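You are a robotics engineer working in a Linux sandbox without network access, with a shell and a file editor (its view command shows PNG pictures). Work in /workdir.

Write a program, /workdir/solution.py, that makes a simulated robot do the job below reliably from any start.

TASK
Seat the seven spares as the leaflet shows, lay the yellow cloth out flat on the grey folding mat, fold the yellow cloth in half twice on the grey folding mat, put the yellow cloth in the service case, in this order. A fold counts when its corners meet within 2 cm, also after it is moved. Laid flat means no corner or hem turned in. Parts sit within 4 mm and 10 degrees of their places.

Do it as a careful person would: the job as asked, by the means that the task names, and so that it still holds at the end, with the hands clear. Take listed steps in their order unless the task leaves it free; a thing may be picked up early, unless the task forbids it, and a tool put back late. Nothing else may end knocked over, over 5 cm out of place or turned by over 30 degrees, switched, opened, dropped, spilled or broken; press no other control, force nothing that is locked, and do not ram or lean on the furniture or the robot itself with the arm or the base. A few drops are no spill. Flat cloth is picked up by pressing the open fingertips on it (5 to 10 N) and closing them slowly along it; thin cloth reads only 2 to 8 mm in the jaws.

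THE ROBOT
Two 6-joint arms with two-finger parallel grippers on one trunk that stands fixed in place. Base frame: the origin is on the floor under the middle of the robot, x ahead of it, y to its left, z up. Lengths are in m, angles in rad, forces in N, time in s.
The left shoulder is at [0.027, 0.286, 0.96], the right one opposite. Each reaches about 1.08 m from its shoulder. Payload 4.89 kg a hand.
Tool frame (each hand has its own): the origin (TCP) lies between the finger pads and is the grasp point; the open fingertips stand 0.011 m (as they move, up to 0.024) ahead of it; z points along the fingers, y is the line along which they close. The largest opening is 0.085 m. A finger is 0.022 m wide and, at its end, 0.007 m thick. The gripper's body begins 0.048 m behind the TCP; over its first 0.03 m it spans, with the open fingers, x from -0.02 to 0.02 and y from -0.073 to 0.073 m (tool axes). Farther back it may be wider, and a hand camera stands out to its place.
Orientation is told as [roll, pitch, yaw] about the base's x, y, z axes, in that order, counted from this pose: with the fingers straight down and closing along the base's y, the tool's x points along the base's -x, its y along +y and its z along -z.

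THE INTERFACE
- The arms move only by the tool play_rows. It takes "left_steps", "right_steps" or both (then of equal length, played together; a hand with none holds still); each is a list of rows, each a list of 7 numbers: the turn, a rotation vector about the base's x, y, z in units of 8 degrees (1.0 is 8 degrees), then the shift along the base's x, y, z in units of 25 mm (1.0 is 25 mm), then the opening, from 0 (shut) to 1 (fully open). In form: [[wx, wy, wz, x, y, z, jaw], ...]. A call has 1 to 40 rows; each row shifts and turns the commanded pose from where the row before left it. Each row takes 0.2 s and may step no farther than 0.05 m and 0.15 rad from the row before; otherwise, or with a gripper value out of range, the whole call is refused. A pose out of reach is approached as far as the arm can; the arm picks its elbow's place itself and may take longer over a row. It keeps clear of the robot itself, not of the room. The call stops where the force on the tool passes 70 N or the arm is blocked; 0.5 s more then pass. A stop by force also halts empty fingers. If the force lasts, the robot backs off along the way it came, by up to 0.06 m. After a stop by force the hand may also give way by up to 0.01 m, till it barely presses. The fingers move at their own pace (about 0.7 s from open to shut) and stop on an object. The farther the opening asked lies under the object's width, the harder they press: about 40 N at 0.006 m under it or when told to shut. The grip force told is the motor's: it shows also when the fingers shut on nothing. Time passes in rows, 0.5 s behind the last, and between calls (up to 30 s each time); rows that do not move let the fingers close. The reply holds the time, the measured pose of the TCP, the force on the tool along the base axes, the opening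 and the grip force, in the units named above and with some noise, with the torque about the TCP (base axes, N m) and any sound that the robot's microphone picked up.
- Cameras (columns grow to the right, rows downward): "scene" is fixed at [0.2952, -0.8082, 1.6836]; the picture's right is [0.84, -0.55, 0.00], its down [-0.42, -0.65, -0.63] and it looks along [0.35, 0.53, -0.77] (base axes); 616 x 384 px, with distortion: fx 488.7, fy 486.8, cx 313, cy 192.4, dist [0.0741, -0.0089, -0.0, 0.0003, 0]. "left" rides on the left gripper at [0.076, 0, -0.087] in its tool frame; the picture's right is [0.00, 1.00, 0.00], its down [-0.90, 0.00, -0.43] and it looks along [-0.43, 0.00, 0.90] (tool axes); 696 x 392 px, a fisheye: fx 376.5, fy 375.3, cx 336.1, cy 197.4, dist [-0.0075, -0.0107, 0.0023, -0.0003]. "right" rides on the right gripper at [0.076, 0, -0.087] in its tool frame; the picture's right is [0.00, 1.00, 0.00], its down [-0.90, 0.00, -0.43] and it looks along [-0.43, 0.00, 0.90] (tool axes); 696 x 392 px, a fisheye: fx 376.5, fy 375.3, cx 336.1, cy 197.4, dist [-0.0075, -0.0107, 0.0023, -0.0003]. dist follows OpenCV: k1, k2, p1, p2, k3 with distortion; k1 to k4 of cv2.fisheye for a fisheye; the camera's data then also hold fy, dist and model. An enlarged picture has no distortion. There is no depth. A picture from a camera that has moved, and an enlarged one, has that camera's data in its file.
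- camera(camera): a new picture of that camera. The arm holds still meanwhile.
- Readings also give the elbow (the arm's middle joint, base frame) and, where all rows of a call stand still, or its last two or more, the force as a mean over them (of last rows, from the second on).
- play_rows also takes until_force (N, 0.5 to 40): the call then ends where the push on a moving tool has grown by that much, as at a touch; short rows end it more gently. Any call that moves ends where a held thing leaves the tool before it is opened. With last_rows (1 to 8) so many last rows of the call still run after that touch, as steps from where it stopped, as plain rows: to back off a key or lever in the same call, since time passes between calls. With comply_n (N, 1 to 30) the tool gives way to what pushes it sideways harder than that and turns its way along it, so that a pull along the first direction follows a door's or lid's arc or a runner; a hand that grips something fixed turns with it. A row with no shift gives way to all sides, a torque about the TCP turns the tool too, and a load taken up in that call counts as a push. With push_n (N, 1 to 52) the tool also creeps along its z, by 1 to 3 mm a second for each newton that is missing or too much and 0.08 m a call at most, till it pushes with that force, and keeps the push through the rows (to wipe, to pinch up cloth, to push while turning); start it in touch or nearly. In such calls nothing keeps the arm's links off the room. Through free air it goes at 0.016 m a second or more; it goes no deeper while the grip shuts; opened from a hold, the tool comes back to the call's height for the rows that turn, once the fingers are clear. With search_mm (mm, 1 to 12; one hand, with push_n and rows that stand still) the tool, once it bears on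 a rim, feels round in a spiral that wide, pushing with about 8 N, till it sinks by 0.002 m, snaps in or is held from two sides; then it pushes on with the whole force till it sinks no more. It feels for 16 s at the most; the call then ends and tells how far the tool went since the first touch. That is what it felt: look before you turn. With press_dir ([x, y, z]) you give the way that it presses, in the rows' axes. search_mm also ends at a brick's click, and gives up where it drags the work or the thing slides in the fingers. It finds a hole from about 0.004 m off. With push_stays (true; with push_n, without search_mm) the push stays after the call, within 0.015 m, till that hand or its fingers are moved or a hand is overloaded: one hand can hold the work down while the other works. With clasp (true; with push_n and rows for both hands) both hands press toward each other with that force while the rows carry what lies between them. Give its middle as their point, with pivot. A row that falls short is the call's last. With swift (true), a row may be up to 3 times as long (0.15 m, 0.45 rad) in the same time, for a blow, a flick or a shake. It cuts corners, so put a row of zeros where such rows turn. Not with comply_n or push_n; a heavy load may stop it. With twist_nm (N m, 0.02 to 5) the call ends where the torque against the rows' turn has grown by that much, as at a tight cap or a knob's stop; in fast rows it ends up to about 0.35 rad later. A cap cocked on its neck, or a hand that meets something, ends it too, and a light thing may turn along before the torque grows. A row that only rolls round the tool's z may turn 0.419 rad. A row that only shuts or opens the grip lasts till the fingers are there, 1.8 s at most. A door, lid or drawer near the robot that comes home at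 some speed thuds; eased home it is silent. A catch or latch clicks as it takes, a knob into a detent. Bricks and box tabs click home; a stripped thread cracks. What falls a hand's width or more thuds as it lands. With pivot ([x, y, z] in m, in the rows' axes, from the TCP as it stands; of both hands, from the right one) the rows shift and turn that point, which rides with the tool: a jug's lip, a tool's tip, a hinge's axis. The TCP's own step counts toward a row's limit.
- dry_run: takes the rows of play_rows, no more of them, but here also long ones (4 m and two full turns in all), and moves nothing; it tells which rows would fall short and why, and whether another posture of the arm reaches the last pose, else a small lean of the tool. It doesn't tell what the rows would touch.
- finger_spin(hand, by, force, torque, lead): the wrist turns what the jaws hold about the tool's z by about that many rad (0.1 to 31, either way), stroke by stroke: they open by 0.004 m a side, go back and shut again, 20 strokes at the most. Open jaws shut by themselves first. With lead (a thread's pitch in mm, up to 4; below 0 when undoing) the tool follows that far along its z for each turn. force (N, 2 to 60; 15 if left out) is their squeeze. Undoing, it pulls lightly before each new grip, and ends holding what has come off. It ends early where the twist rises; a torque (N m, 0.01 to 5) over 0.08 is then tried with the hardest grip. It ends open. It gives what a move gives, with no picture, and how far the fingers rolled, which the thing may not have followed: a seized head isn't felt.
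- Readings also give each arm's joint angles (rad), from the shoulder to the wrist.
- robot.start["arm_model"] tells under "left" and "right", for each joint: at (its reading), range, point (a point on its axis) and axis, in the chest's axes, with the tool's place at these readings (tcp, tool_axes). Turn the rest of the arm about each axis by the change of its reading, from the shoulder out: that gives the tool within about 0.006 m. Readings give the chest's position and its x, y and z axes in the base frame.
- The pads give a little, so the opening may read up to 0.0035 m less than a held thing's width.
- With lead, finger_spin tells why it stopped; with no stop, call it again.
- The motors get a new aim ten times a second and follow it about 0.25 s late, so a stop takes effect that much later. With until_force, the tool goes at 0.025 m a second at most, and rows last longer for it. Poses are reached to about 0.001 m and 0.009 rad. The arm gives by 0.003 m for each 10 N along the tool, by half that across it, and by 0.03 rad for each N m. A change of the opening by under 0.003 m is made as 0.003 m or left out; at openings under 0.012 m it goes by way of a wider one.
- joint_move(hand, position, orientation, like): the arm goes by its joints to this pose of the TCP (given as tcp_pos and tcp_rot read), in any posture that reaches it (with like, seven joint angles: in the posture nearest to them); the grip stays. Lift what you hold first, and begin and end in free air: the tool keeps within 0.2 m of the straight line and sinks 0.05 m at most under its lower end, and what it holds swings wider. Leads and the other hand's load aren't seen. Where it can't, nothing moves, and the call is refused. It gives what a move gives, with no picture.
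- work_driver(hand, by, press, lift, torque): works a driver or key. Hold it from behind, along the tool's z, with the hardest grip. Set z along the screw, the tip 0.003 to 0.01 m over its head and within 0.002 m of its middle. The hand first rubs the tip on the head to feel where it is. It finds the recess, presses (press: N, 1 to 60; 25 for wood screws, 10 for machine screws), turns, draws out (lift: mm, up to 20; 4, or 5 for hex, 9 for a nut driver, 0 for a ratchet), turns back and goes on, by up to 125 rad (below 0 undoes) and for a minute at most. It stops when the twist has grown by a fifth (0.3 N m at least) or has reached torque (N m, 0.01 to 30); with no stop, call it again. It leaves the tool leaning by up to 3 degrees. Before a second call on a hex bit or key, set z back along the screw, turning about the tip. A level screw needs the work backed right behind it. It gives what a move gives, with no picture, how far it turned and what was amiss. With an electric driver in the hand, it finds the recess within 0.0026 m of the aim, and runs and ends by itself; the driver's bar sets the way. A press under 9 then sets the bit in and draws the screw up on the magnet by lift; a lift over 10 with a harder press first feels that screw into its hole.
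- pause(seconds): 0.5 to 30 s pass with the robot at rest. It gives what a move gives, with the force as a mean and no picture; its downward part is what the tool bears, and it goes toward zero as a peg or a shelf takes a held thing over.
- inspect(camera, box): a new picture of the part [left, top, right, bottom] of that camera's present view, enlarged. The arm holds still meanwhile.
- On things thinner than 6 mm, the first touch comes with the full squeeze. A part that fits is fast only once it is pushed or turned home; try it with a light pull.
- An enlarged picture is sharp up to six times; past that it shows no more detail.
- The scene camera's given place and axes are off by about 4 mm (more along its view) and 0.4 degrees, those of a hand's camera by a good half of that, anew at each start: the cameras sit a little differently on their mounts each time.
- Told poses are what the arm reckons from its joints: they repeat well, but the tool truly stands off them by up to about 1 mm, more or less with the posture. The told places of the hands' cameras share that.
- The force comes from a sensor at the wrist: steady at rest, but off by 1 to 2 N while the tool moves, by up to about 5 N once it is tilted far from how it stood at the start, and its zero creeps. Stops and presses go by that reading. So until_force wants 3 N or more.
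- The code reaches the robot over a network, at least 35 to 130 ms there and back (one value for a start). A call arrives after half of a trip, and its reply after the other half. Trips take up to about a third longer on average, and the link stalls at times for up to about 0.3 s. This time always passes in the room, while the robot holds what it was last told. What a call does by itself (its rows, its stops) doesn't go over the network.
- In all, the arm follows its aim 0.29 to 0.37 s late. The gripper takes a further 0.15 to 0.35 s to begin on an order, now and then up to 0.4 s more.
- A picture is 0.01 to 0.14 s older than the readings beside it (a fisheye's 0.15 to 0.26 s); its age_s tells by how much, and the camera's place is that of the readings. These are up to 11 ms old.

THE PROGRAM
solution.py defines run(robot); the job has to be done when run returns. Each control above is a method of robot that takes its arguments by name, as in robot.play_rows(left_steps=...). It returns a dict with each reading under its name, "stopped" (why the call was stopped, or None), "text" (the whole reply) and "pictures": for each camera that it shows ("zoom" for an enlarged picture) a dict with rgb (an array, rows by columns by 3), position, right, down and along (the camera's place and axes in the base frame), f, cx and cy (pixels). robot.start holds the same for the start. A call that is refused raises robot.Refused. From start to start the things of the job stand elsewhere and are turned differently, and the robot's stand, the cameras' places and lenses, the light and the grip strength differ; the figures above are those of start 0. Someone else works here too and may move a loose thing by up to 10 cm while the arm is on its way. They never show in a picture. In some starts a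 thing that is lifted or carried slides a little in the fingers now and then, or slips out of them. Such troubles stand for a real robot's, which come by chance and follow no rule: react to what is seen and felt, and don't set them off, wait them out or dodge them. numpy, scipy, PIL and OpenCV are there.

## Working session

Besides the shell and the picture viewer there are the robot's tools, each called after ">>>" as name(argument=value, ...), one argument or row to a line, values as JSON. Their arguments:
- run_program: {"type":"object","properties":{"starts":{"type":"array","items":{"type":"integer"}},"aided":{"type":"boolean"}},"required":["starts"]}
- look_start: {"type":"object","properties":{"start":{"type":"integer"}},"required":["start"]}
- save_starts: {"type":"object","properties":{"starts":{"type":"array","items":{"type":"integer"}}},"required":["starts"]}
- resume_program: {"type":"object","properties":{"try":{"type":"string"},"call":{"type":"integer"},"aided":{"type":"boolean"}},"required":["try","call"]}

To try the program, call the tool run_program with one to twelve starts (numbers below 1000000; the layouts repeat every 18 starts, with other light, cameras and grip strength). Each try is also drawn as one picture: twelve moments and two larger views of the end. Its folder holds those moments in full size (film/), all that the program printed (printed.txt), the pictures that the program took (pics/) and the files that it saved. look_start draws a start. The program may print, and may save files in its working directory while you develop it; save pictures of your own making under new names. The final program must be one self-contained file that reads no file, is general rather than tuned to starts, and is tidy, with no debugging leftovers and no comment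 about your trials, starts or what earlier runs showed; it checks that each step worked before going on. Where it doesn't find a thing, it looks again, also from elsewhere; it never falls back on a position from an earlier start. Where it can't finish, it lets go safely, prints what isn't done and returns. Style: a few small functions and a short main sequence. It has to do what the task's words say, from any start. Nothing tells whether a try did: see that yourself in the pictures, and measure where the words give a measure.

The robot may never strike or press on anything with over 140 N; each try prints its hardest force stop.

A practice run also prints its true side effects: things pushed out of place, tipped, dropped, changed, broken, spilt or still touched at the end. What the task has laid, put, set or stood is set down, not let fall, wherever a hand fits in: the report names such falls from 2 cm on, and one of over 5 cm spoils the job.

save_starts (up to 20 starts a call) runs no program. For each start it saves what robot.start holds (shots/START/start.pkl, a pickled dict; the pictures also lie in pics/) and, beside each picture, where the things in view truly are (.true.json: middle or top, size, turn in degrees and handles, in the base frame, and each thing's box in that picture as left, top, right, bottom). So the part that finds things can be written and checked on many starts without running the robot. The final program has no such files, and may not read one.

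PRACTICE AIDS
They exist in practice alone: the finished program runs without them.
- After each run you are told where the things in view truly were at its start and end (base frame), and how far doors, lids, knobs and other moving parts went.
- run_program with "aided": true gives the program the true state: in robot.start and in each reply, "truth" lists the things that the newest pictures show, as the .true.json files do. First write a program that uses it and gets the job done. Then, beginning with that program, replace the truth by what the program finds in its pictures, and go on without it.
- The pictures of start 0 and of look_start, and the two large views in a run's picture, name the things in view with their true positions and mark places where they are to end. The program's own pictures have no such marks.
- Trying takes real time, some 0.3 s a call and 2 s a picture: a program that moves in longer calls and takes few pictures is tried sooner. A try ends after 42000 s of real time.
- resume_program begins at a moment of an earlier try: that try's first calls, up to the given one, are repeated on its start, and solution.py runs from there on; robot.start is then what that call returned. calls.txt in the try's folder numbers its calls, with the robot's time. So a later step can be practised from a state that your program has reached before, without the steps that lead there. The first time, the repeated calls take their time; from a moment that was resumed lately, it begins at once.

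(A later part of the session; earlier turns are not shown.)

```bash
cd /workdir && cat src/e_flat.py
```

```text
# ---------------------------------------------------------------- handling the cloth

BITE = 0.037
CAP = [1e9]  #D


def cloth_place(scene):
    """Where the flat cloth's middle is to be: on the mat, a little toward where both arms reach best."""
    return scene.mat[:2] + [np.clip(0.3 * (0.6 - scene.mat[0]), -0.012, 0.012), 0]


def far_yaws(scene):
    """The hands' yaws at the far hem. Where the right one must lean, its camera is turned away from the case."""
    return dict(left=-90, right=90 if reaches('right', np.r_[cloth_place(scene) + [0.12, -0.085], TABLE + 0.05], 90, 6) else -90)


def finger_goal(hand, inside, z, opening, slant, tip, yaw, pitch=0):
    """The goal with the outer fingertip inside a tip of the cloth, the lower one z over the mat and the hand slanted outward.
    The slant gives way to the trunk and to the arm's reach."""
    side = np.sign(along(yaw + 90) @ tip.out)
    out = side * along(yaw + 90)
    if (slant * out)[0] < -5:
        slant = np.clip(slant, *np.array([-1, 1]) * np.interp(tip.at[0] - inside * out[0], [0.37, 0.47], [18, 45]))
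    toward = np.sign(along(yaw) @ (tip.at - ARM_ROOT[hand][:2]))
    slants = np.linspace(slant, np.clip(slant, -10, 10), 20)
    for pitch, slant in [(pitch, less) for less in slants] + [(pitch + toward * more, slants[-1]) for more in range(51)]:
        frame = axes(yaw, pitch, -side * slant)
        middle = tip.at - out * (inside + opening / 2 * np.cos(np.radians(slant)))
        rise = z + (opening / 2 + 0.007) * abs(frame[2, 1]) + 0.008 * abs(frame[2, 0])
        point = np.r_[middle, MAT_TOP + rise] - frame[:, 2] * tip_ahead(opening)
        if reaches(hand, point + [0, 0, 0.025], yaw, pitch, -side * slant):
            break
    return dict(p=point, yaw=yaw, tilt=(pitch, -side * slant), w=opening)


def fingers(grips, inside, z, opening=0, slant=0, **leg):
    """A leg of finger goals for grips, which give each hand its tip, its yaw and perhaps a pitch."""
    return {**{hand: finger_goal(hand, inside, z, opening, slant, *grip) for hand, grip in grips.items()}, **leg}


def each(hands, n=None, **goal):
    return {**dict.fromkeys(hands, goal), 'n': n} if n else dict.fromkeys(hands, goal)


def has_cloth(arms, *hands):
    return all(arms.jaw[hand] == 0 and arms.width(hand) > 0.0009 for hand in hands)


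def hand_yaw(hand, tip, usual, scene):
    """The yaw that closes the fingers most nearly across a tip, near the usual one, and what it costs in awkwardness."""
    points = obstacles(scene)

    def cost(yaw):
        pitch = abs(lean(hand, np.r_[tip.at, MAT_TOP + 0.05], yaw, level=True)[0])
        room = clearance(tip.at - 0.015 * tip.out, yaw, 0.042, MAT_TOP, scene)
        camera = norm(points - [*tip.at - 0.076 * along(yaw), TABLE + 0.11 - 0.0015 * pitch]).min()
        return (abs(wrap(yaw - 90 - heading(tip.out), 180)) / 30 + max(0, abs(yaw - usual) - 75) / 30 + max(0, pitch - 20) / 5
                + 9 * (room < 0.003 or camera < 0.035 or tip.at[0] < scene.brink + 0.015))

    yaws = -35 * SIDE[hand] + wrap(heading(tip.out) + np.arange(0, 360, 15) + 35 * SIDE[hand])
    return min((cost(yaw), yaw) for yaw in yaws if abs(yaw + 35 * SIDE[hand]) < 145)[::-1]


def hover(arms, goals):
    """Bring hands from wherever they are to 5 cm over their goals; tells whether they got there."""
    far = {hand: norm((arms.pos(hand) - goal['p'])[:2]) > 0.06 for hand, goal in goals.items()}
    rise = {hand: dict(by=[0, 0, max(0, TABLE + 0.06 + 0.1 * far[hand] - arms.pos(hand)[2])]) for hand in goals}
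    high = [{hand: dict(goals[hand], by=[0, 0, 0.14]) for hand in goals if far[hand]}] * any(far.values())
    return arms.move(rise, *high, {hand: dict(goal, by=[0, 0, 0.05]) for hand, goal in goals.items()})


def close_along(arms, hands, *legs):
    """Press the fingertips on the cloth and shut them along it by way of the legs."""
    arms.move(each(hands, 4), *legs, each(hands, w=0), push_n=7)
    if arms.reading['stopped']:
        arms.move(each(hands, w=0), push_n=7)


def pinch(arms, grips, bite=BITE, thick=0.0012):
    """Pinch the cloth at its edge: one finger presses on it while the other, down on the mat, ploughs the edge up against that one."""
    def jaws(opening, z=0.003, **leg):
        slant = min(17, np.degrees(thick / (opening + 0.007)))
        return fingers(empty, bite - opening, z, opening, slant, **leg)

    wide = bite + 0.003
    for _ in range(3):
        empty = {hand: grip for hand, grip in grips.items() if not has_cloth(arms, hand)}
        if not hover(arms, jaws(wide)):
            return False
        empty = {hand: (edge_near(arms, hand, tip), yaw) for hand, (tip, yaw) in empty.items()}
        if any(tip is None for tip, _ in empty.values()):
            return False
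        arms.move(jaws(wide, 0.03))
        arms.move(jaws(wide, 0.009, step=0.005), jaws(wide, step=0.0021), until_force=8)
        if any(arms.pos(hand)[2] > goal['p'][2] + 0.012 for hand, goal in jaws(wide).items()):
            log('   LANDED HIGH')  #D
            arms.move(each(empty, 2, by=[0, 0, 0.04]))
            return False
        close_along(arms, empty, *[jaws(opening, n=2) for opening in np.linspace(wide, 0.015, 4)[1:]])
        arms.say('shut', *empty)  #D
        arms.move(each(empty, 2, by=[0, 0, 0.02 if thick < 0.002 else 0.01]))
        arms.say('pinch', *empty)  #D
        if has_cloth(arms, *grips):
            return True
    return False


def gather(arms, grips):
    """Pinch up a ridge of cloth across each tip; tells whether all hands hold one.
    The fingertips come down toward the hems, to sweep a curled one outward."""
    def at(back, z, **leg):
        moved = {hand: (tip._replace(at=tip.at + back * unit(middle - tip.at)), *rest) for hand, (tip, *rest) in empty.items()}
        return fingers(moved, -0.021, z, 0.042, **leg)

    middle = np.mean([tip.at for tip, *_ in grips.values()], 0)
    for _ in range(3):
        empty = {hand: grip for hand, grip in grips.items() if not has_cloth(arms, hand)}
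        if not hover(arms, at(0, 0.004)):
            return False
        arms.move(at(0.015, 0.022, step=0.015), at(0.015, 0.012, n=2), at(0.003, 0.005, n=4), at(0, 0.004, n=1), until_force=15)
        close_along(arms, empty, each(empty, 7, w=0.014))
        arms.move(each(empty, 3, by=[0, 0, 0.02]))
        arms.say('gathered', *empty)  #D
        if has_cloth(arms, *grips):
            return True
    return False


def release(arms):
    """Lower whatever holds the cloth to the table, open it and lift it clear."""
    for hand in HANDS:
        if arms.jaw[hand] == 0:
            if has_cloth(arms, hand) and arms.pos(hand)[2] > TABLE + 0.05:
                arms.go(hand, dict(p=[*arms.pos(hand)[:2], TABLE + 0.04]), step=0.005, until_force=4)
            arms.go(hand, dict(w=0.04), dict(by=[0, 0, 0.06]))


def visit(arms, scene, tips):
    """For each tip that can be got at, a grip of the nearer hand, with the other one out of its way."""
    for tip in sorted(tips, key=lambda tip: (tip.at[1] > scene.mat[1] - 0.05, heading(tip.out))):
        hand = 'left' if tip.at[1] > scene.mat[1] - 0.05 else 'right'
        yaw, cost = hand_yaw(hand, tip._replace(at=tip.at + 0.01 * tip.out), arms.angles(hand)[0], scene)
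        log('   visit', hand, tip.at, round(heading(tip.out)), round(tip.flaw * 1000), round(yaw), round(cost, 1))  #D
        if cost < 6:
            stand_by(arms, HANDS[hand == 'left'], scene)
            yield {hand: (tip, yaw)}, tip.flaw


def iron(arms, grip, depth):
    """Pin the cloth with one finger, skim outward with the other and press it down on what is turned up."""
    def spread(opening, z=0.002, skim=0.004, **leg):
        return fingers(grip, pin - opening, z, opening, -np.degrees(skim / (opening + 0.007)), **leg)

    pin = np.clip(depth + 0.04, 0.06, 0.09)
    if hover(arms, spread(0.016)):
        arms.move(spread(0.016, 0.015, step=0.02), spread(0.016, n=3))
        strokes = [spread(opening, n=3) for opening in np.linspace(0.016, pin - 0.012, 5)[1:]]
        arms.move(each(grip, 3), *strokes, each(grip, 2), spread(pin - 0.012, skim=0, n=4), each(grip, 3), push_n=6)
        arms.move(each(grip, 3, by=[0, 0, 0.05]))


def uncurl(arms, grip, height, pile=0):
    """Bend a raised corner the other way: press its tip down and push it back a little, so that the cloth behind it arches.
    The inner finger stands higher by the pile of further layers under it."""
    def at(more, z, opening=0.026, **leg):
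        return fingers(grip, inside + more, z + pile / 2, opening, np.degrees(pile / (opening + 0.007)), **leg)

    inside, push = 0.004 - 0.6 * height, np.clip(height, 0.007, 0.012)
    if hover(arms, at(0.02, 0)):
        arms.move(at(0.02, 0.02, n=2), at(0.016, 0.012, n=2), at(0.002, 0.005, n=4), at(0, 0.004, n=1))
        arms.move(each(grip, 4), at(push, 0.003, 0.026 - push, n=4), each(grip, 4), push_n=6)
        arms.move(each(grip, 3, by=[0, 0, 0.05]))


# ---------------------------------------------------------------- laying the cloth flat

def trail(arms, scene, hand):
    """Let the cloth hang from one hand and draw it out along the mat; tells whether it is still held."""
    def at(y, z):
        return dict(p=[scene.mat[0] - 0.03, scene.mat[1] + y, z], yaw=0)

    here = arms.pos(hand)
    arms.go(hand, dict(p=[*(here[:2] + at(-0.12, 0)['p'][:2]) / 2, TABLE + 0.36]), at(-0.17, TABLE + 0.43), step=0.04)
    if has_cloth(arms, hand):
        arms.go(hand, at(-0.05, TABLE + 0.36), at(0.22, TABLE + 0.08), at(0.28, TABLE + 0.035), step=0.035)
    arms.say('trailed', hand)  #D
    return has_cloth(arms, hand)


def lay(arms, scene, by_corners):
    """Spread the cloth between both hands, let it hang before the table, draw it over the edge onto the mat and let go."""
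    start, span = (arms.pos('left') + arms.pos('right'))[:2] / 2, (arms.pos('left') - arms.pos('right'))[:2]
    yaws = dict(left=-90, right=90) if by_corners else far_yaws(scene)
    width, turn = norm(span), wrap(heading(span) - 90)
    edge, (x, y) = scene.brink, cloth_place(scene)

    def both(x, z, y=y, skew=0):
        return {hand: dict(p=[*[x, y] + side * along(90 + skew) * width / 2, TABLE + z], yaw=yaws[hand]) for hand, side in SIDE.items()}

    legs = []
    for part in 0.25, 0.5, 0.75, 1:
        at = start + part * ([edge + 0.1, y] - start)
        legs.append(both(at[0], min(0.34, 0.06 + 0.4 * part), at[1], (1 - part) * turn))
        for hand in HANDS:
            legs[-1][hand]['yaw'] += (1 - part) * (arms.angles(hand)[0] - yaws[hand])
    arms.move(*legs, step=0.04)
    log('   span before %.3f' % width)  #D
    width = max(width, 0.3) if by_corners else width + 0.015
    arms.move(both(edge + 0.1, 0.34), step=0.005, until_force=3)
    arms.say('taut', *HANDS)  #D
    width = arms.pos('left')[1] - arms.pos('right')[1] - 0.005
    log('   span %.3f' % width)  #D
    if has_cloth(arms, *HANDS):
        arms.move(both(edge - 0.04, 0.33), both(edge - 0.04, 0.14))
        arms.move(both(edge + 0.05, 0.08 if by_corners else 0.1), step=0.04)
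    if by_corners:
        end, short = x + CLOTH / 2 - np.clip((CLOTH - width) / 2, 0.012, 0.035), both(x + 0.035, 0.05)
        yaws = dict(left=-45, right=45)
        arms.move(dict(short, step=0.035), both(end, 0.04), step=0.02)
    else:
        hems = {hand: (Tip(np.array([x + CLOTH / 2, y + side * width / 2]), along(0)), yaws[hand]) for hand, side in SIDE.items()}
        arms.move(fingers(hems, 0.1, 0.08, step=0.03), fingers(hems, BITE, 0.05, step=0.015))
        arms.move(each(HANDS, w=OPEN), each(HANDS, 3), each(HANDS, 3, by=[0.02, 0, 0.02]))
    arms.say('laid', *HANDS)  #D


def overhang(scene):
    """How far a hem is to stand out over the table's edge; less where the trunk leaves no room to slant the hands."""
    return P.hang if scene.brink > 0.35 else P.hang17


def hem_grip(left, right):
    """Each hand's y and pitch on the near hem: the wrists keep apart, and away from the left shoulder."""
    splay, away = np.clip(200 * (0.2 - left + right), 0, 25), np.clip(150 * (left - 0.12), 0, 15)
    return dict(left=(left, splay - away), right=(right, splay + away))


def on_hem(grip, x, z, slant, opening=0, shift=0, **leg):
    """A leg with both hands closing along x and slanted toward the robot, the nearer fingertips at x and z over the table."""
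    cos, sin = along(slant)
    for hand, (y, pitch) in grip.items():
        yaw, roll = -90 * SIDE[hand], slant * SIDE[hand]
        tip = [x, y + shift, TABLE + z] + opening / 2 * np.array([cos, 0, sin]) - 0.011 * abs(along(pitch)[1]) * np.array([sin, 0, -cos])
        leg[hand] = dict(p=tip - tip_ahead(opening) * axes(yaw, pitch, roll)[:, 2], yaw=yaw, tilt=(pitch, roll), w=opening)
    return leg


def least_slant(grip, x, shift, wanted):
    """The slant nearest to the wanted one with which both hands reach x."""
    return next((slant for slant in range(wanted, 50) if all(reaches(hand, goal['p'], goal['yaw'], *goal['tilt'])
                                                             for hand, goal in on_hem(grip, x, 0.04, slant, 0, shift).items())), 50)


def take_faces(arms, scene, grip, least=0.0009):
    """Scoop up the hem that overhangs the table's edge and grip it by its faces, which does not crease it.
    Gives the hands' slant, or None if they do not both hold at least that thickness."""
    def at(x, z, opening=0.06, **leg):
        return on_hem(grip, scene.brink + x, max(z, 0.004 - opening * along(slant)[1] + 0.002 * (slant > 20)), slant, opening, **leg)

    hang = overhang(scene)
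    hover(arms, on_hem(grip, scene.brink, 0.03, 0, 0.06))
    for slant in range(45, 0, -5):
        if arms.can(at(-hang - 0.025, 0.03), at(-hang - 0.025, -0.024)):
            break
    arms.move(at(-hang - 0.025, 0.03), at(-hang - 0.025, -0.024), step=0.025)
    arms.move(at(-0.012, -0.024), step=0.012, until_force=8)
    arms.move(at(-0.01, -0.009, 0.035, n=4), each(HANDS, 2), at(0.014 - hang, 0.001, 0.014, n=5), at(0.017 - hang, 0.0065, 0.004, n=1),
              each(HANDS, w=0), each(HANDS, 2))
    arms.say('faces%d' % slant, *HANDS)  #D
    if SNAP: [snap(arms, h, np.r_[scene.brink, grip[h][0], 0.75], 0.05, 'faces') for h in HANDS]  #D
    if min(map(arms.width, HANDS)) > least:
        return slant
    arms.move(at(-0.01, -0.009, 0.035, n=4), each(HANDS, 3), at(-hang - 0.025, -0.024), at(-hang - 0.025, 0.05), step=0.02)
    return None


def slide_out(arms, scene, hems, hang):
    """Press on the cloth just inside two places of its hem and push them out over the table's edge; gives them as then seen."""
    span, middle = hems['left'].at - hems['right'].at, (hems['left'].at + hems['right'].at) / 2
    goal = np.array([scene.brink - hang, np.clip(middle[1], scene.mat[1] - 0.01, scene.mat[1] + 0.03)])
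    pitches = hem_grip(goal[1] + norm(span) / 2, goal[1] - norm(span) / 2)

    def grips(part):
        pose = np.r_[middle + part * (goal - middle), (1 - part) * (heading(span) - 90)]
        return {hand: (Tip(placed([0, side * norm(span) / 2], pose), along(pose[2] + 180)), pose[2] - 90 * side, pitches[hand][1])
                for hand, side in SIDE.items()}

    if not hover(arms, fingers(grips(0), 0.025, 0.004, 0.016)):
        return None
    arms.move(fingers(grips(0), 0.025, 0.015, 0.016, step=0.02), fingers(grips(0), 0.025, 0.004, 0.016, n=3))
    arms.move(each(HANDS, 4), *[fingers(grips(part), 0.025, 0.004, 0.016, step=0.015) for part in (1 / 3, 2 / 3, 1)], each(HANDS, 2), push_n=5)
    arms.say('slid', *HANDS)  #D
    arms.move(each(HANDS, 3, by=[0, 0, 0.06]))
    seen = {hand: edge_near(arms, hand, tip, lowest=True) for hand, (tip, *_) in grips(1).items()}
    log('   overhang', [tip and round((scene.brink - tip.at[0]) * 1000) for tip in seen.values()], [[round((scene.brink - c[0]) * 1000), round((c[2] - 0.741) * 1000)] for t in arms.thing('yellow cloth') for c in t['own_corners'] if c[0] < scene.brink + 0.05])  #D
    return seen if all(seen.values()) else None


def turn_over(arms, scene, hems):
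    """Take the near hem by its faces, let the cloth hang before the table and draw it onto the mat, other side up."""
    edge, hang, (x, y) = scene.brink, overhang(scene), cloth_place(scene)
    for goal in hang + 0.002, hang, hang - 0.004, hang - 0.008:
        hems = slide_out(arms, scene, hems, goal)
        if not hems:
            return False
        grip = hem_grip(hems['left'].at[1], hems['right'].at[1])
        slant = all(-0.011 < edge - tip.at[0] - hang < 0.008 for tip in hems.values()) and take_faces(arms, scene, grip)
        if slant:
            break
    else:
        return False

    def at(x, z, slant=0, **leg):
        return on_hem(grip, x, z, slant, shift=shift, **leg)

    shift, end = y - (grip['left'][0] + grip['right'][0]) / 2, x + CLOTH / 2 - 0.012
    arms.move(on_hem(grip, edge + 0.03, 0.1, slant, step=0.02), at(edge + 0.08, 0.2, slant / 2), at(edge + 0.08, 0.3), step=0.035)
    arms.say('hung', *HANDS)  #D
    if has_cloth(arms, *HANDS):
        arms.move(at(edge - 0.04, 0.29), at(edge - 0.04, 0.12), at(edge + 0.05, 0.08), step=0.04)
    slant = least_slant(grip, end, shift, P.lay)
    arms.move(at(end - 0.06, 0.06, slant, step=0.03), at(end, 0.018, slant), step=0.015)
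    arms.say('laid', *HANDS)  #D
    arms.move(each(HANDS, w=0.06), each(HANDS, 3), each(HANDS, 3, by=[0, 0, 0.04]))
    return True


def near_hem(cloth):
    """A place for each hand on a straight hem that faces the robot; None if there is no such hem.
    It is close to a corner that lies open, and leaves one that is turned in free to fall out."""
    ends = []
    for a, b in permutations(cloth.tips, 2):
        span, hem = a.at - b.at, np.roll(cloth.outline, -a.index, 0)[:(b.index - a.index) % len(cloth.outline)]
        bow = abs(cross(hem - b.at, unit(span))).max()
        if 0.24 < norm(span) < 0.29 and abs(wrap(heading(span) - 90)) < 40 and bow < 0.018 and a.flaw + b.flaw < 5:
            ends.append((a.flaw + b.flaw + bow / 0.008, a.at, b.at))
    if cloth.area > 0.85:
        ends = [(0, *corners_of(cloth)[[3, 0]])]
    if not ends:
        return None
    _, left, right = min(ends, key=lambda end: end[0])
    inside = [P.corner if any(tip.flaw < 2 and norm(tip.at - end) < 0.012 for tip in cloth.tips) else 0.04 for end in (left, right)]
    return dict(left=hem_at(left, right, inside[0] / norm(left - right)), right=hem_at(left, right, 1 - inside[1] / norm(left - right)))


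def hem_pair(hems, scene):
    """Grips to pinch the hem at these places, or None if the hands cannot get there."""
    turn = heading(hems['left'].at - hems['right'].at) - 90
    fits = {hand: hand_yaw(hand, tip, far_yaws(scene)[hand] + turn, scene) for hand, tip in hems.items()}
    return {hand: (tip, fits[hand][0]) for hand, tip in hems.items()} if max(cost for _, cost in fits.values()) < 3 else None


def best_pair(cloth, scene, failed):
    """Grips at the two tips most like neighbouring corners, or None."""
    pairs = []
    for a, b in permutations(cloth.tips, 2):
        span = a.at - b.at
        if 0.18 < norm(span) < 0.3 and abs(wrap(heading(span) - 80)) < 90:
            beyond = cross(span, cloth.outline.mean(0) - b.at) < 0
            first, second = (a, b) if beyond else (b, a)
            hem = np.roll(cloth.outline, -first.index, 0)[:(second.index - first.index) % len(cloth.outline)]
            cost = a.flaw + b.flaw + max(0, abs(norm(span) - CLOTH) - 0.005) / 0.015 + abs(wrap(heading(span) - 90)) / 60
            cost += abs(cross(hem - b.at, unit(span))).max() / 0.015 + 4 * (tries_at(a.at, failed) + tries_at(b.at, failed))
            pairs.append((cost + (not beyond), len(pairs), dict(left=a, right=b), heading(span)))
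    for cost, _, tips, way in sorted(pairs)[:4]:
        fits = {hand: hand_yaw(hand, tip, way - 180 * (hand == 'left'), scene) for hand, tip in tips.items()}
        log('   pair %.1f' % cost, tips['left'].at, tips['right'].at, fits)  #D
        if max(cost for _, cost in fits.values()) < 3:
            return {hand: (tip, fits[hand][0]) for hand, tip in tips.items()}
    return None


def best_corner(cloth, scene, last, failed):
    """A grip for one hand at the likeliest corner, far from the last grip if there was one, or None."""
    grips = []
    for tip in cloth.tips:
        hand = 'left' if tip.at[1] > scene.mat[1] - 0.2 and norm(tip.at - ARM_ROOT['left'][:2]) < norm(tip.at - ARM_ROOT['right'][:2]) + 0.15 else 'right'
        yaw, cost = hand_yaw(hand, tip, 0, scene)
        if cost < 8:
            cost += tip.flaw - sum(norm(tip.at - place) for place in last) / 0.02 + 9 * tries_at(tip.at, failed)
            grips.append((cost, len(grips), {hand: (tip, yaw)}))
    log('   corner', grips and min(grips))  #D
    return min(grips)[2] if grips else None


def neighbour(arms, scene):
    """With the cloth trailing from a corner in the left hand, a grip for the right at the next corner or the hem near it, or None."""
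    held = arms.pos('left')[:2]
    cloth = see_cloth(arms, scene, held - [0, 0.2], 'right')
    if cloth is None or norm(cloth.outline - held).max() < 0.3:
        return None
    reach = norm(cloth.outline - held)
    axis, ring = unit(cloth.outline[reach.argmax()] - held), np.flatnonzero(abs(reach - 0.26) < 0.02)
    widest = ring[abs(cross(cloth.outline[ring] - held, axis)).argmax()]
    hem = hem_at(*cloth.outline.take([widest - 8, widest + 8], 0, mode='wrap'), 0.5)._replace(flaw=1.5)
    tip = min([hem] + [tip for tip in cloth.tips if 0.21 < norm(tip.at - held) < 0.28], key=lambda tip: tip.flaw)
    yaw, cost = hand_yaw('right', tip, heading(held - tip.at), scene)
    log('   neighbour', tip, yaw, cost)  #D
    return {'right': (tip, yaw)} if cost < 4 else None


def in_place(cloth, scene):
    """Whether the cloth lies about square on the mat and within its edges."""
    corners = local(corners_of(cloth), scene.mat)
    return abs(corners).max() < 0.176 and abs(wrap(heading(corners[1] - corners[0]))) < 10


def lies_flat(cloth, scene):
    return in_place(cloth, scene) and abs(sides_of(corners_of(cloth)) - CLOTH - 0.003).max() < 0.011 and not flaws(cloth, 0.018)


def smooth(arms, scene, cloth):
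    """Iron out what is turned in on the open cloth and flatten its raised corners; gives the cloth as it then lies."""
    turned_in = flaws(cloth, 0.012, seams(cloth))
    if 0 < len(turned_in) <= 8:
        for job in visit(arms, scene, turned_in):
            iron(arms, *job)
        cloth = find_cloth(arms, scene, cloth_place(scene))
    for _ in range(2):
        raised = [tip for tip in corner_tips(arms, scene, cloth) if tip.flaw > P.raised]
        if not raised:
            break
        for job in visit(arms, scene, raised):
            uncurl(arms, *job)
        cloth = find_cloth(arms, scene, cloth_place(scene))
    return cloth


def flatten(arms, scene, at):
    """Lay the cloth out flat on the mat: take it up by ever better corners until it is open, then smooth both its sides."""
    last, failed, areas, turns = [], [], [0], 0
    for _ in range(30):
        if arms.reading['clock'] > CAP[0]: break  #D
        cloth = find_cloth(arms, scene, at)
        at = cloth_place(scene)
        if turns and cloth.area > 0.92 and in_place(cloth, scene):
            cloth = smooth(arms, scene, cloth)
            log('SMOOTH', turns, arms.n, round(arms.reading['clock'])); truth_gaps(arms)  #D
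            if turns >= P.turns and lies_flat(cloth, scene):
                return cloth
        gaining = cloth.area > 0.5 and (len(areas) < 3 or cloth.area > min(0.9 + 0.2 * (len(areas) > 7), max(areas[:-1]) + 0.04))
        hems = gaining and len(failed) < 2 and near_hem(cloth)
        if hems and scene.brink > P.brink and not failed:
            if turn_over(arms, scene, hems):
                last, areas, turns = [], areas + [cloth.area], turns + 1
            else:
                failed.append(hems['left'].at)
            continue
        hem = hems and cloth.area > 0.85 and hem_pair(hems, scene)
        grips = hem or gaining and best_pair(cloth, scene, failed) or best_corner(cloth, scene, last, failed)
        if not grips:
            break
        if len(grips) == 1:
            stand_by(arms, HANDS['left' in grips], scene)
        if not pinch(arms, grips):
            failed += [tip.at for hand, (tip, _) in grips.items() if not has_cloth(arms, hand)]
            release(arms)
            stand_by(arms, 'left', scene)
            scene.case = find_case(arms, scene.filled, scene.case)
        elif len(grips) == 2:
            lay(arms, scene, not hem)
            last, failed, areas, turns = [], [], areas + [cloth.area], P.turns if hem else 0
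        else:
            last, failed, areas, turns = [arms.pos(hand)[:2] for hand in grips if trail(arms, scene, hand)], [], [0], 0
            grips = has_cloth(arms, 'left') and neighbour(arms, scene)
            if grips and pinch(arms, grips):
                lay(arms, scene, True)
                last = []
        release(arms)
    raise Unfinished('the cloth could not be laid flat')
```

```bash
cd /workdir && ls runs | tail -14 && ls runs/107_start93 | head -80 && cat dev/sheet.py && cat src/x_dev.py src/x_v.py src/m_cloth.py
```

```text
105_start61
106_start61
107_start103
107_start104
107_start107
107_start90
107_start91
107_start92
107_start93
107_start94
107_start95
107_start97
107_start98
107_start99
calls.txt
cu_205_c0_0.pkl
cu_207_c0_1.pkl
cu_224_c1_1.pkl
cu_241_c1_1.pkl
cu_258_c1_1.pkl
cu_275_c1_1.pkl
cu_295_c1_1.pkl
cu_318_c2_2.pkl
film
film.png
log.txt
pics
printed.txt
scene.pkl
solution.py
st_138.pkl
st_150.pkl
st_178.pkl
st_190.pkl
sv_051_left.jpg
sv_051_left.pkl
sv_063_right.jpg
sv_063_right.pkl
sv_071_left.jpg
sv_071_left.pkl
sv_083_right.jpg
sv_083_right.pkl
sv_101_left.jpg
sv_101_left.pkl
sv_116_faces.jpg
sv_118_faces.jpg
sv_126_left.jpg
sv_126_left.pkl
sv_135_left.jpg
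sv_135_left.pkl
sv_147_left.jpg
sv_147_left.pkl
sv_165_faces.jpg
sv_167_faces.jpg
sv_175_left.jpg
sv_175_left.pkl
sv_187_left.jpg
sv_187_left.pkl
sv_201_left.jpg
sv_201_left.pkl
sv_203_f0_s.jpg
sv_214_faces.jpg
sv_216_faces.jpg
sv_221_left.jpg
sv_221_left.pkl
sv_222_f1_s.jpg
sv_231_faces.jpg
sv_233_faces.jpg
sv_238_left.jpg
sv_238_left.pkl
sv_239_f1_s.jpg
sv_248_faces.jpg
sv_250_faces.jpg
sv_255_left.jpg
sv_255_left.pkl
sv_256_f1_s.jpg
sv_265_faces.jpg
sv_267_faces.jpg
sv_272_left.jpg
sv_272_left.pkl
sv_273_f1_s.jpg
sv_282_faces.jpg
sv_284_faces.jpg
sv_287_over.jpg
sv_292_left.jpg
sv_292_left.pkl
sv_293_f1_s.jpg
sv_315_right.jpg
sv_315_right.pkl
sv_316_f2_s.jpg
import sys, cv2, numpy as np, glob, os
def sheet(files, cols, w, out='/tmp/a.png', h=None):
    ims = []
    for f in files:
        im = cv2.imread(f) if isinstance(f, str) else f
        s = w / im.shape[1]
        if h: s = min(s, h / im.shape[0])
        im = cv2.resize(im, None, fx=s, fy=s, interpolation=cv2.INTER_AREA if s < 1 else cv2.INTER_CUBIC)
        if isinstance(f, str):
            t = '/'.join(f.split('/')[-3::2])[:-4] if f.count('/') > 1 else f
            cv2.putText(im, t, (3, 14), 0, 0.45, (0, 0, 0), 3); cv2.putText(im, t, (3, 14), 0, 0.45, (255, 255, 255), 1)
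        ims.append(im)
    rows = []
    for i in range(0, len(ims), cols):
        r = ims[i:i + cols]; H = max(x.shape[0] for x in r)
        row = np.zeros((H, w * cols, 3), np.uint8)
        for j, x in enumerate(r): row[:x.shape[0], j * w:j * w + min(w, x.shape[1])] = x[:, :w]
        rows.append(row)
    cv2.imwrite(out, np.vstack(rows))
if __name__ == '__main__':
    sheet(sys.argv[3:], int(sys.argv[1]), int(sys.argv[2]))


def truth_cloth(arms, hand='left'):
    r = arms.robot.camera(camera='scene'); arms.n += 1; arms.truth = r.get('truth')
    t = arms.thing('yellow cloth')[0]
    return np.array(t['own_corners']), t['lies_open']


def square(C):
    m = C.mean(0)
    return {k: C[np.argmax((C - m)[:, :2] @ v)] for k, v in dict(nl=(-1, 1), nr=(-1, -1), fl=(1, 1), fr=(1, -1)).items()}


def snap(arms, hand, at, r, tag):
    pic = arms.look(hand, at, r)
    cv2.imwrite('sv_%03d_%s.jpg' % (arms.n, tag), pic['rgb'][::-1, ::-1, ::-1])
    t = arms.thing('yellow cloth')
    if t: log('   snap', arms.n, tag, t[0]['lies_open'], t[0]['own_corners'])


def observe(arms, hand, at, yaw, dist=0.16, height=0.09, pitch=40):
    arms.go(hand, dict(p=[*(at[:2] - along(yaw) * dist), TABLE + height + 0.08], yaw=yaw, tilt=(pitch, 0), w=OPEN), dict(by=[0, 0, -0.08]))


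def topview(arms, mat, tag, side=True):
    arms.move({'right': dict(p=[mat[0] - 0.15, mat[1] - 0.36, 1.0], yaw=0), 'left': dict(w=OPEN, by=[0, 0, 0.1])})
    pic = arms.view('left', np.r_[mat[:2], MAT_TOP], 0.23, 0.36, 0, back=0.06)
    im = np.nan_to_num(sample(pic, grid(mat, 0.2, 0.0005), 0.744)).astype(np.uint8)[..., ::-1].copy()
    t = arms.thing('yellow cloth')[0]; C = np.array(t['own_corners'])
    for j, c in enumerate(C):
        q = ((c[:2] - mat[:2]) / 0.0005 + 400)[::-1].astype(int); cv2.circle(im, tuple(q), 4, (0, 0, 255), -1); cv2.putText(im, '%d' % round((c[2] - 0.743) * 1000), tuple(q + [6, -6]), 0, 0.8, (255, 0, 0), 2)
    cv2.imwrite('sv_%03d_%s.jpg' % (arms.n, tag), im)
    pickle.dump((pic, t, mat), open('sv_%03d_%s.pkl' % (arms.n, tag), 'wb'))
    log('   top', arms.n, tag, t['lies_open'], C.tolist(), 'sides', norm(C - np.roll(C, 1, 0)).round(3), 'diag', norm(C - np.roll(C, 2, 0))[:2].round(3))
    if side: sideview(arms, np.r_[C.mean(0)[:2], 0.75], tag)
    return C


def sideview(arms, p, tag, r=0.17):
    sc = arms.lens.get('scene')
    if sc is None: sc = arms.lens['scene'] = arms.robot.camera(camera='scene')['pictures']['scene']; arms.n += 1
    uv = project(sc, p); s = r / norm(p - sc['position']) * sc['f']
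    b = np.clip([uv[0] - s * 1.2, uv[1] - s * 1.2, uv[0] + s * 1.2, uv[1] + s * 1.2], 0, [616, 384, 616, 384])
    r = arms.robot.inspect(camera='scene', box=[int(v) for v in b]); arms.n += 1; arms.truth = r.get('truth')
    cv2.imwrite('sv_%03d_%s_s.jpg' % (arms.n, tag), r['pictures']['zoom']['rgb'][..., ::-1])
    log('   side', arms.n, tag, [t['own_corners'] for t in arms.thing('yellow cloth')])
MAT_TOP = TABLE + 0.002


def resumed(robot, state):
    arms = Arms(robot)
    mat, leaflet, case, mount = state
    arms.mount = {h: np.array(m) for h, m in mount.items()}
    return arms, SimpleNamespace(mat=np.array(mat), brink=mat[0] - 0.218, leaflet=np.array(leaflet), case=np.array(case), loose=[], filled=7)


def variant():
    import fcntl
    with open('/workdir/queue.txt', 'r+') as f:
        fcntl.flock(f, fcntl.LOCK_EX); lines = f.read().split('\n'); f.seek(0); f.truncate(); f.write('\n'.join(lines[1:]))
    log('VARIANT', lines[0])
    return SimpleNamespace(**eval('dict(%s)' % lines[0]))


def report(arms, scene, at, tag):
    cloth = find_cloth(arms, scene, at)
    flaws(cloth, 0.012); truth_gaps(arms)
    log(tag, arms.n, round(arms.reading['clock']))
    return cloth


def report_case(arms, scene, tag='STOW'):
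    cloth = see_cloth(arms, scene, placed([-0.059, 0], scene.case), 'right', 0.14)
    if cloth: flaws(cloth, 0.012); log('   in case', local(cloth.outline, scene.case).min(0) + [0.059, 0], local(cloth.outline, scene.case).max(0) + [0.059, 0]); truth_gaps(arms)
    log(tag, arms.n, round(arms.reading['clock']))
    sideview(arms, np.r_[placed([-0.059, 0], scene.case), 0.75], 'case', 0.1)
    return cloth


def run(robot):
    arms = Arms(robot)
    try:
        vars(P).update(vars(variant())); CAP[0] = 620
        scene = survey(arms); scene.filled = 7
        pickle.dump((scene.mat, scene.leaflet, scene.case, arms.mount), open('scene.pkl', 'wb'))
        pack_cloth(arms, scene)
    except Unfinished as e:
        print('not done:', e); log('not done', e)
    except Exception:
        import traceback; log(traceback.format_exc()); print('BUG')
```

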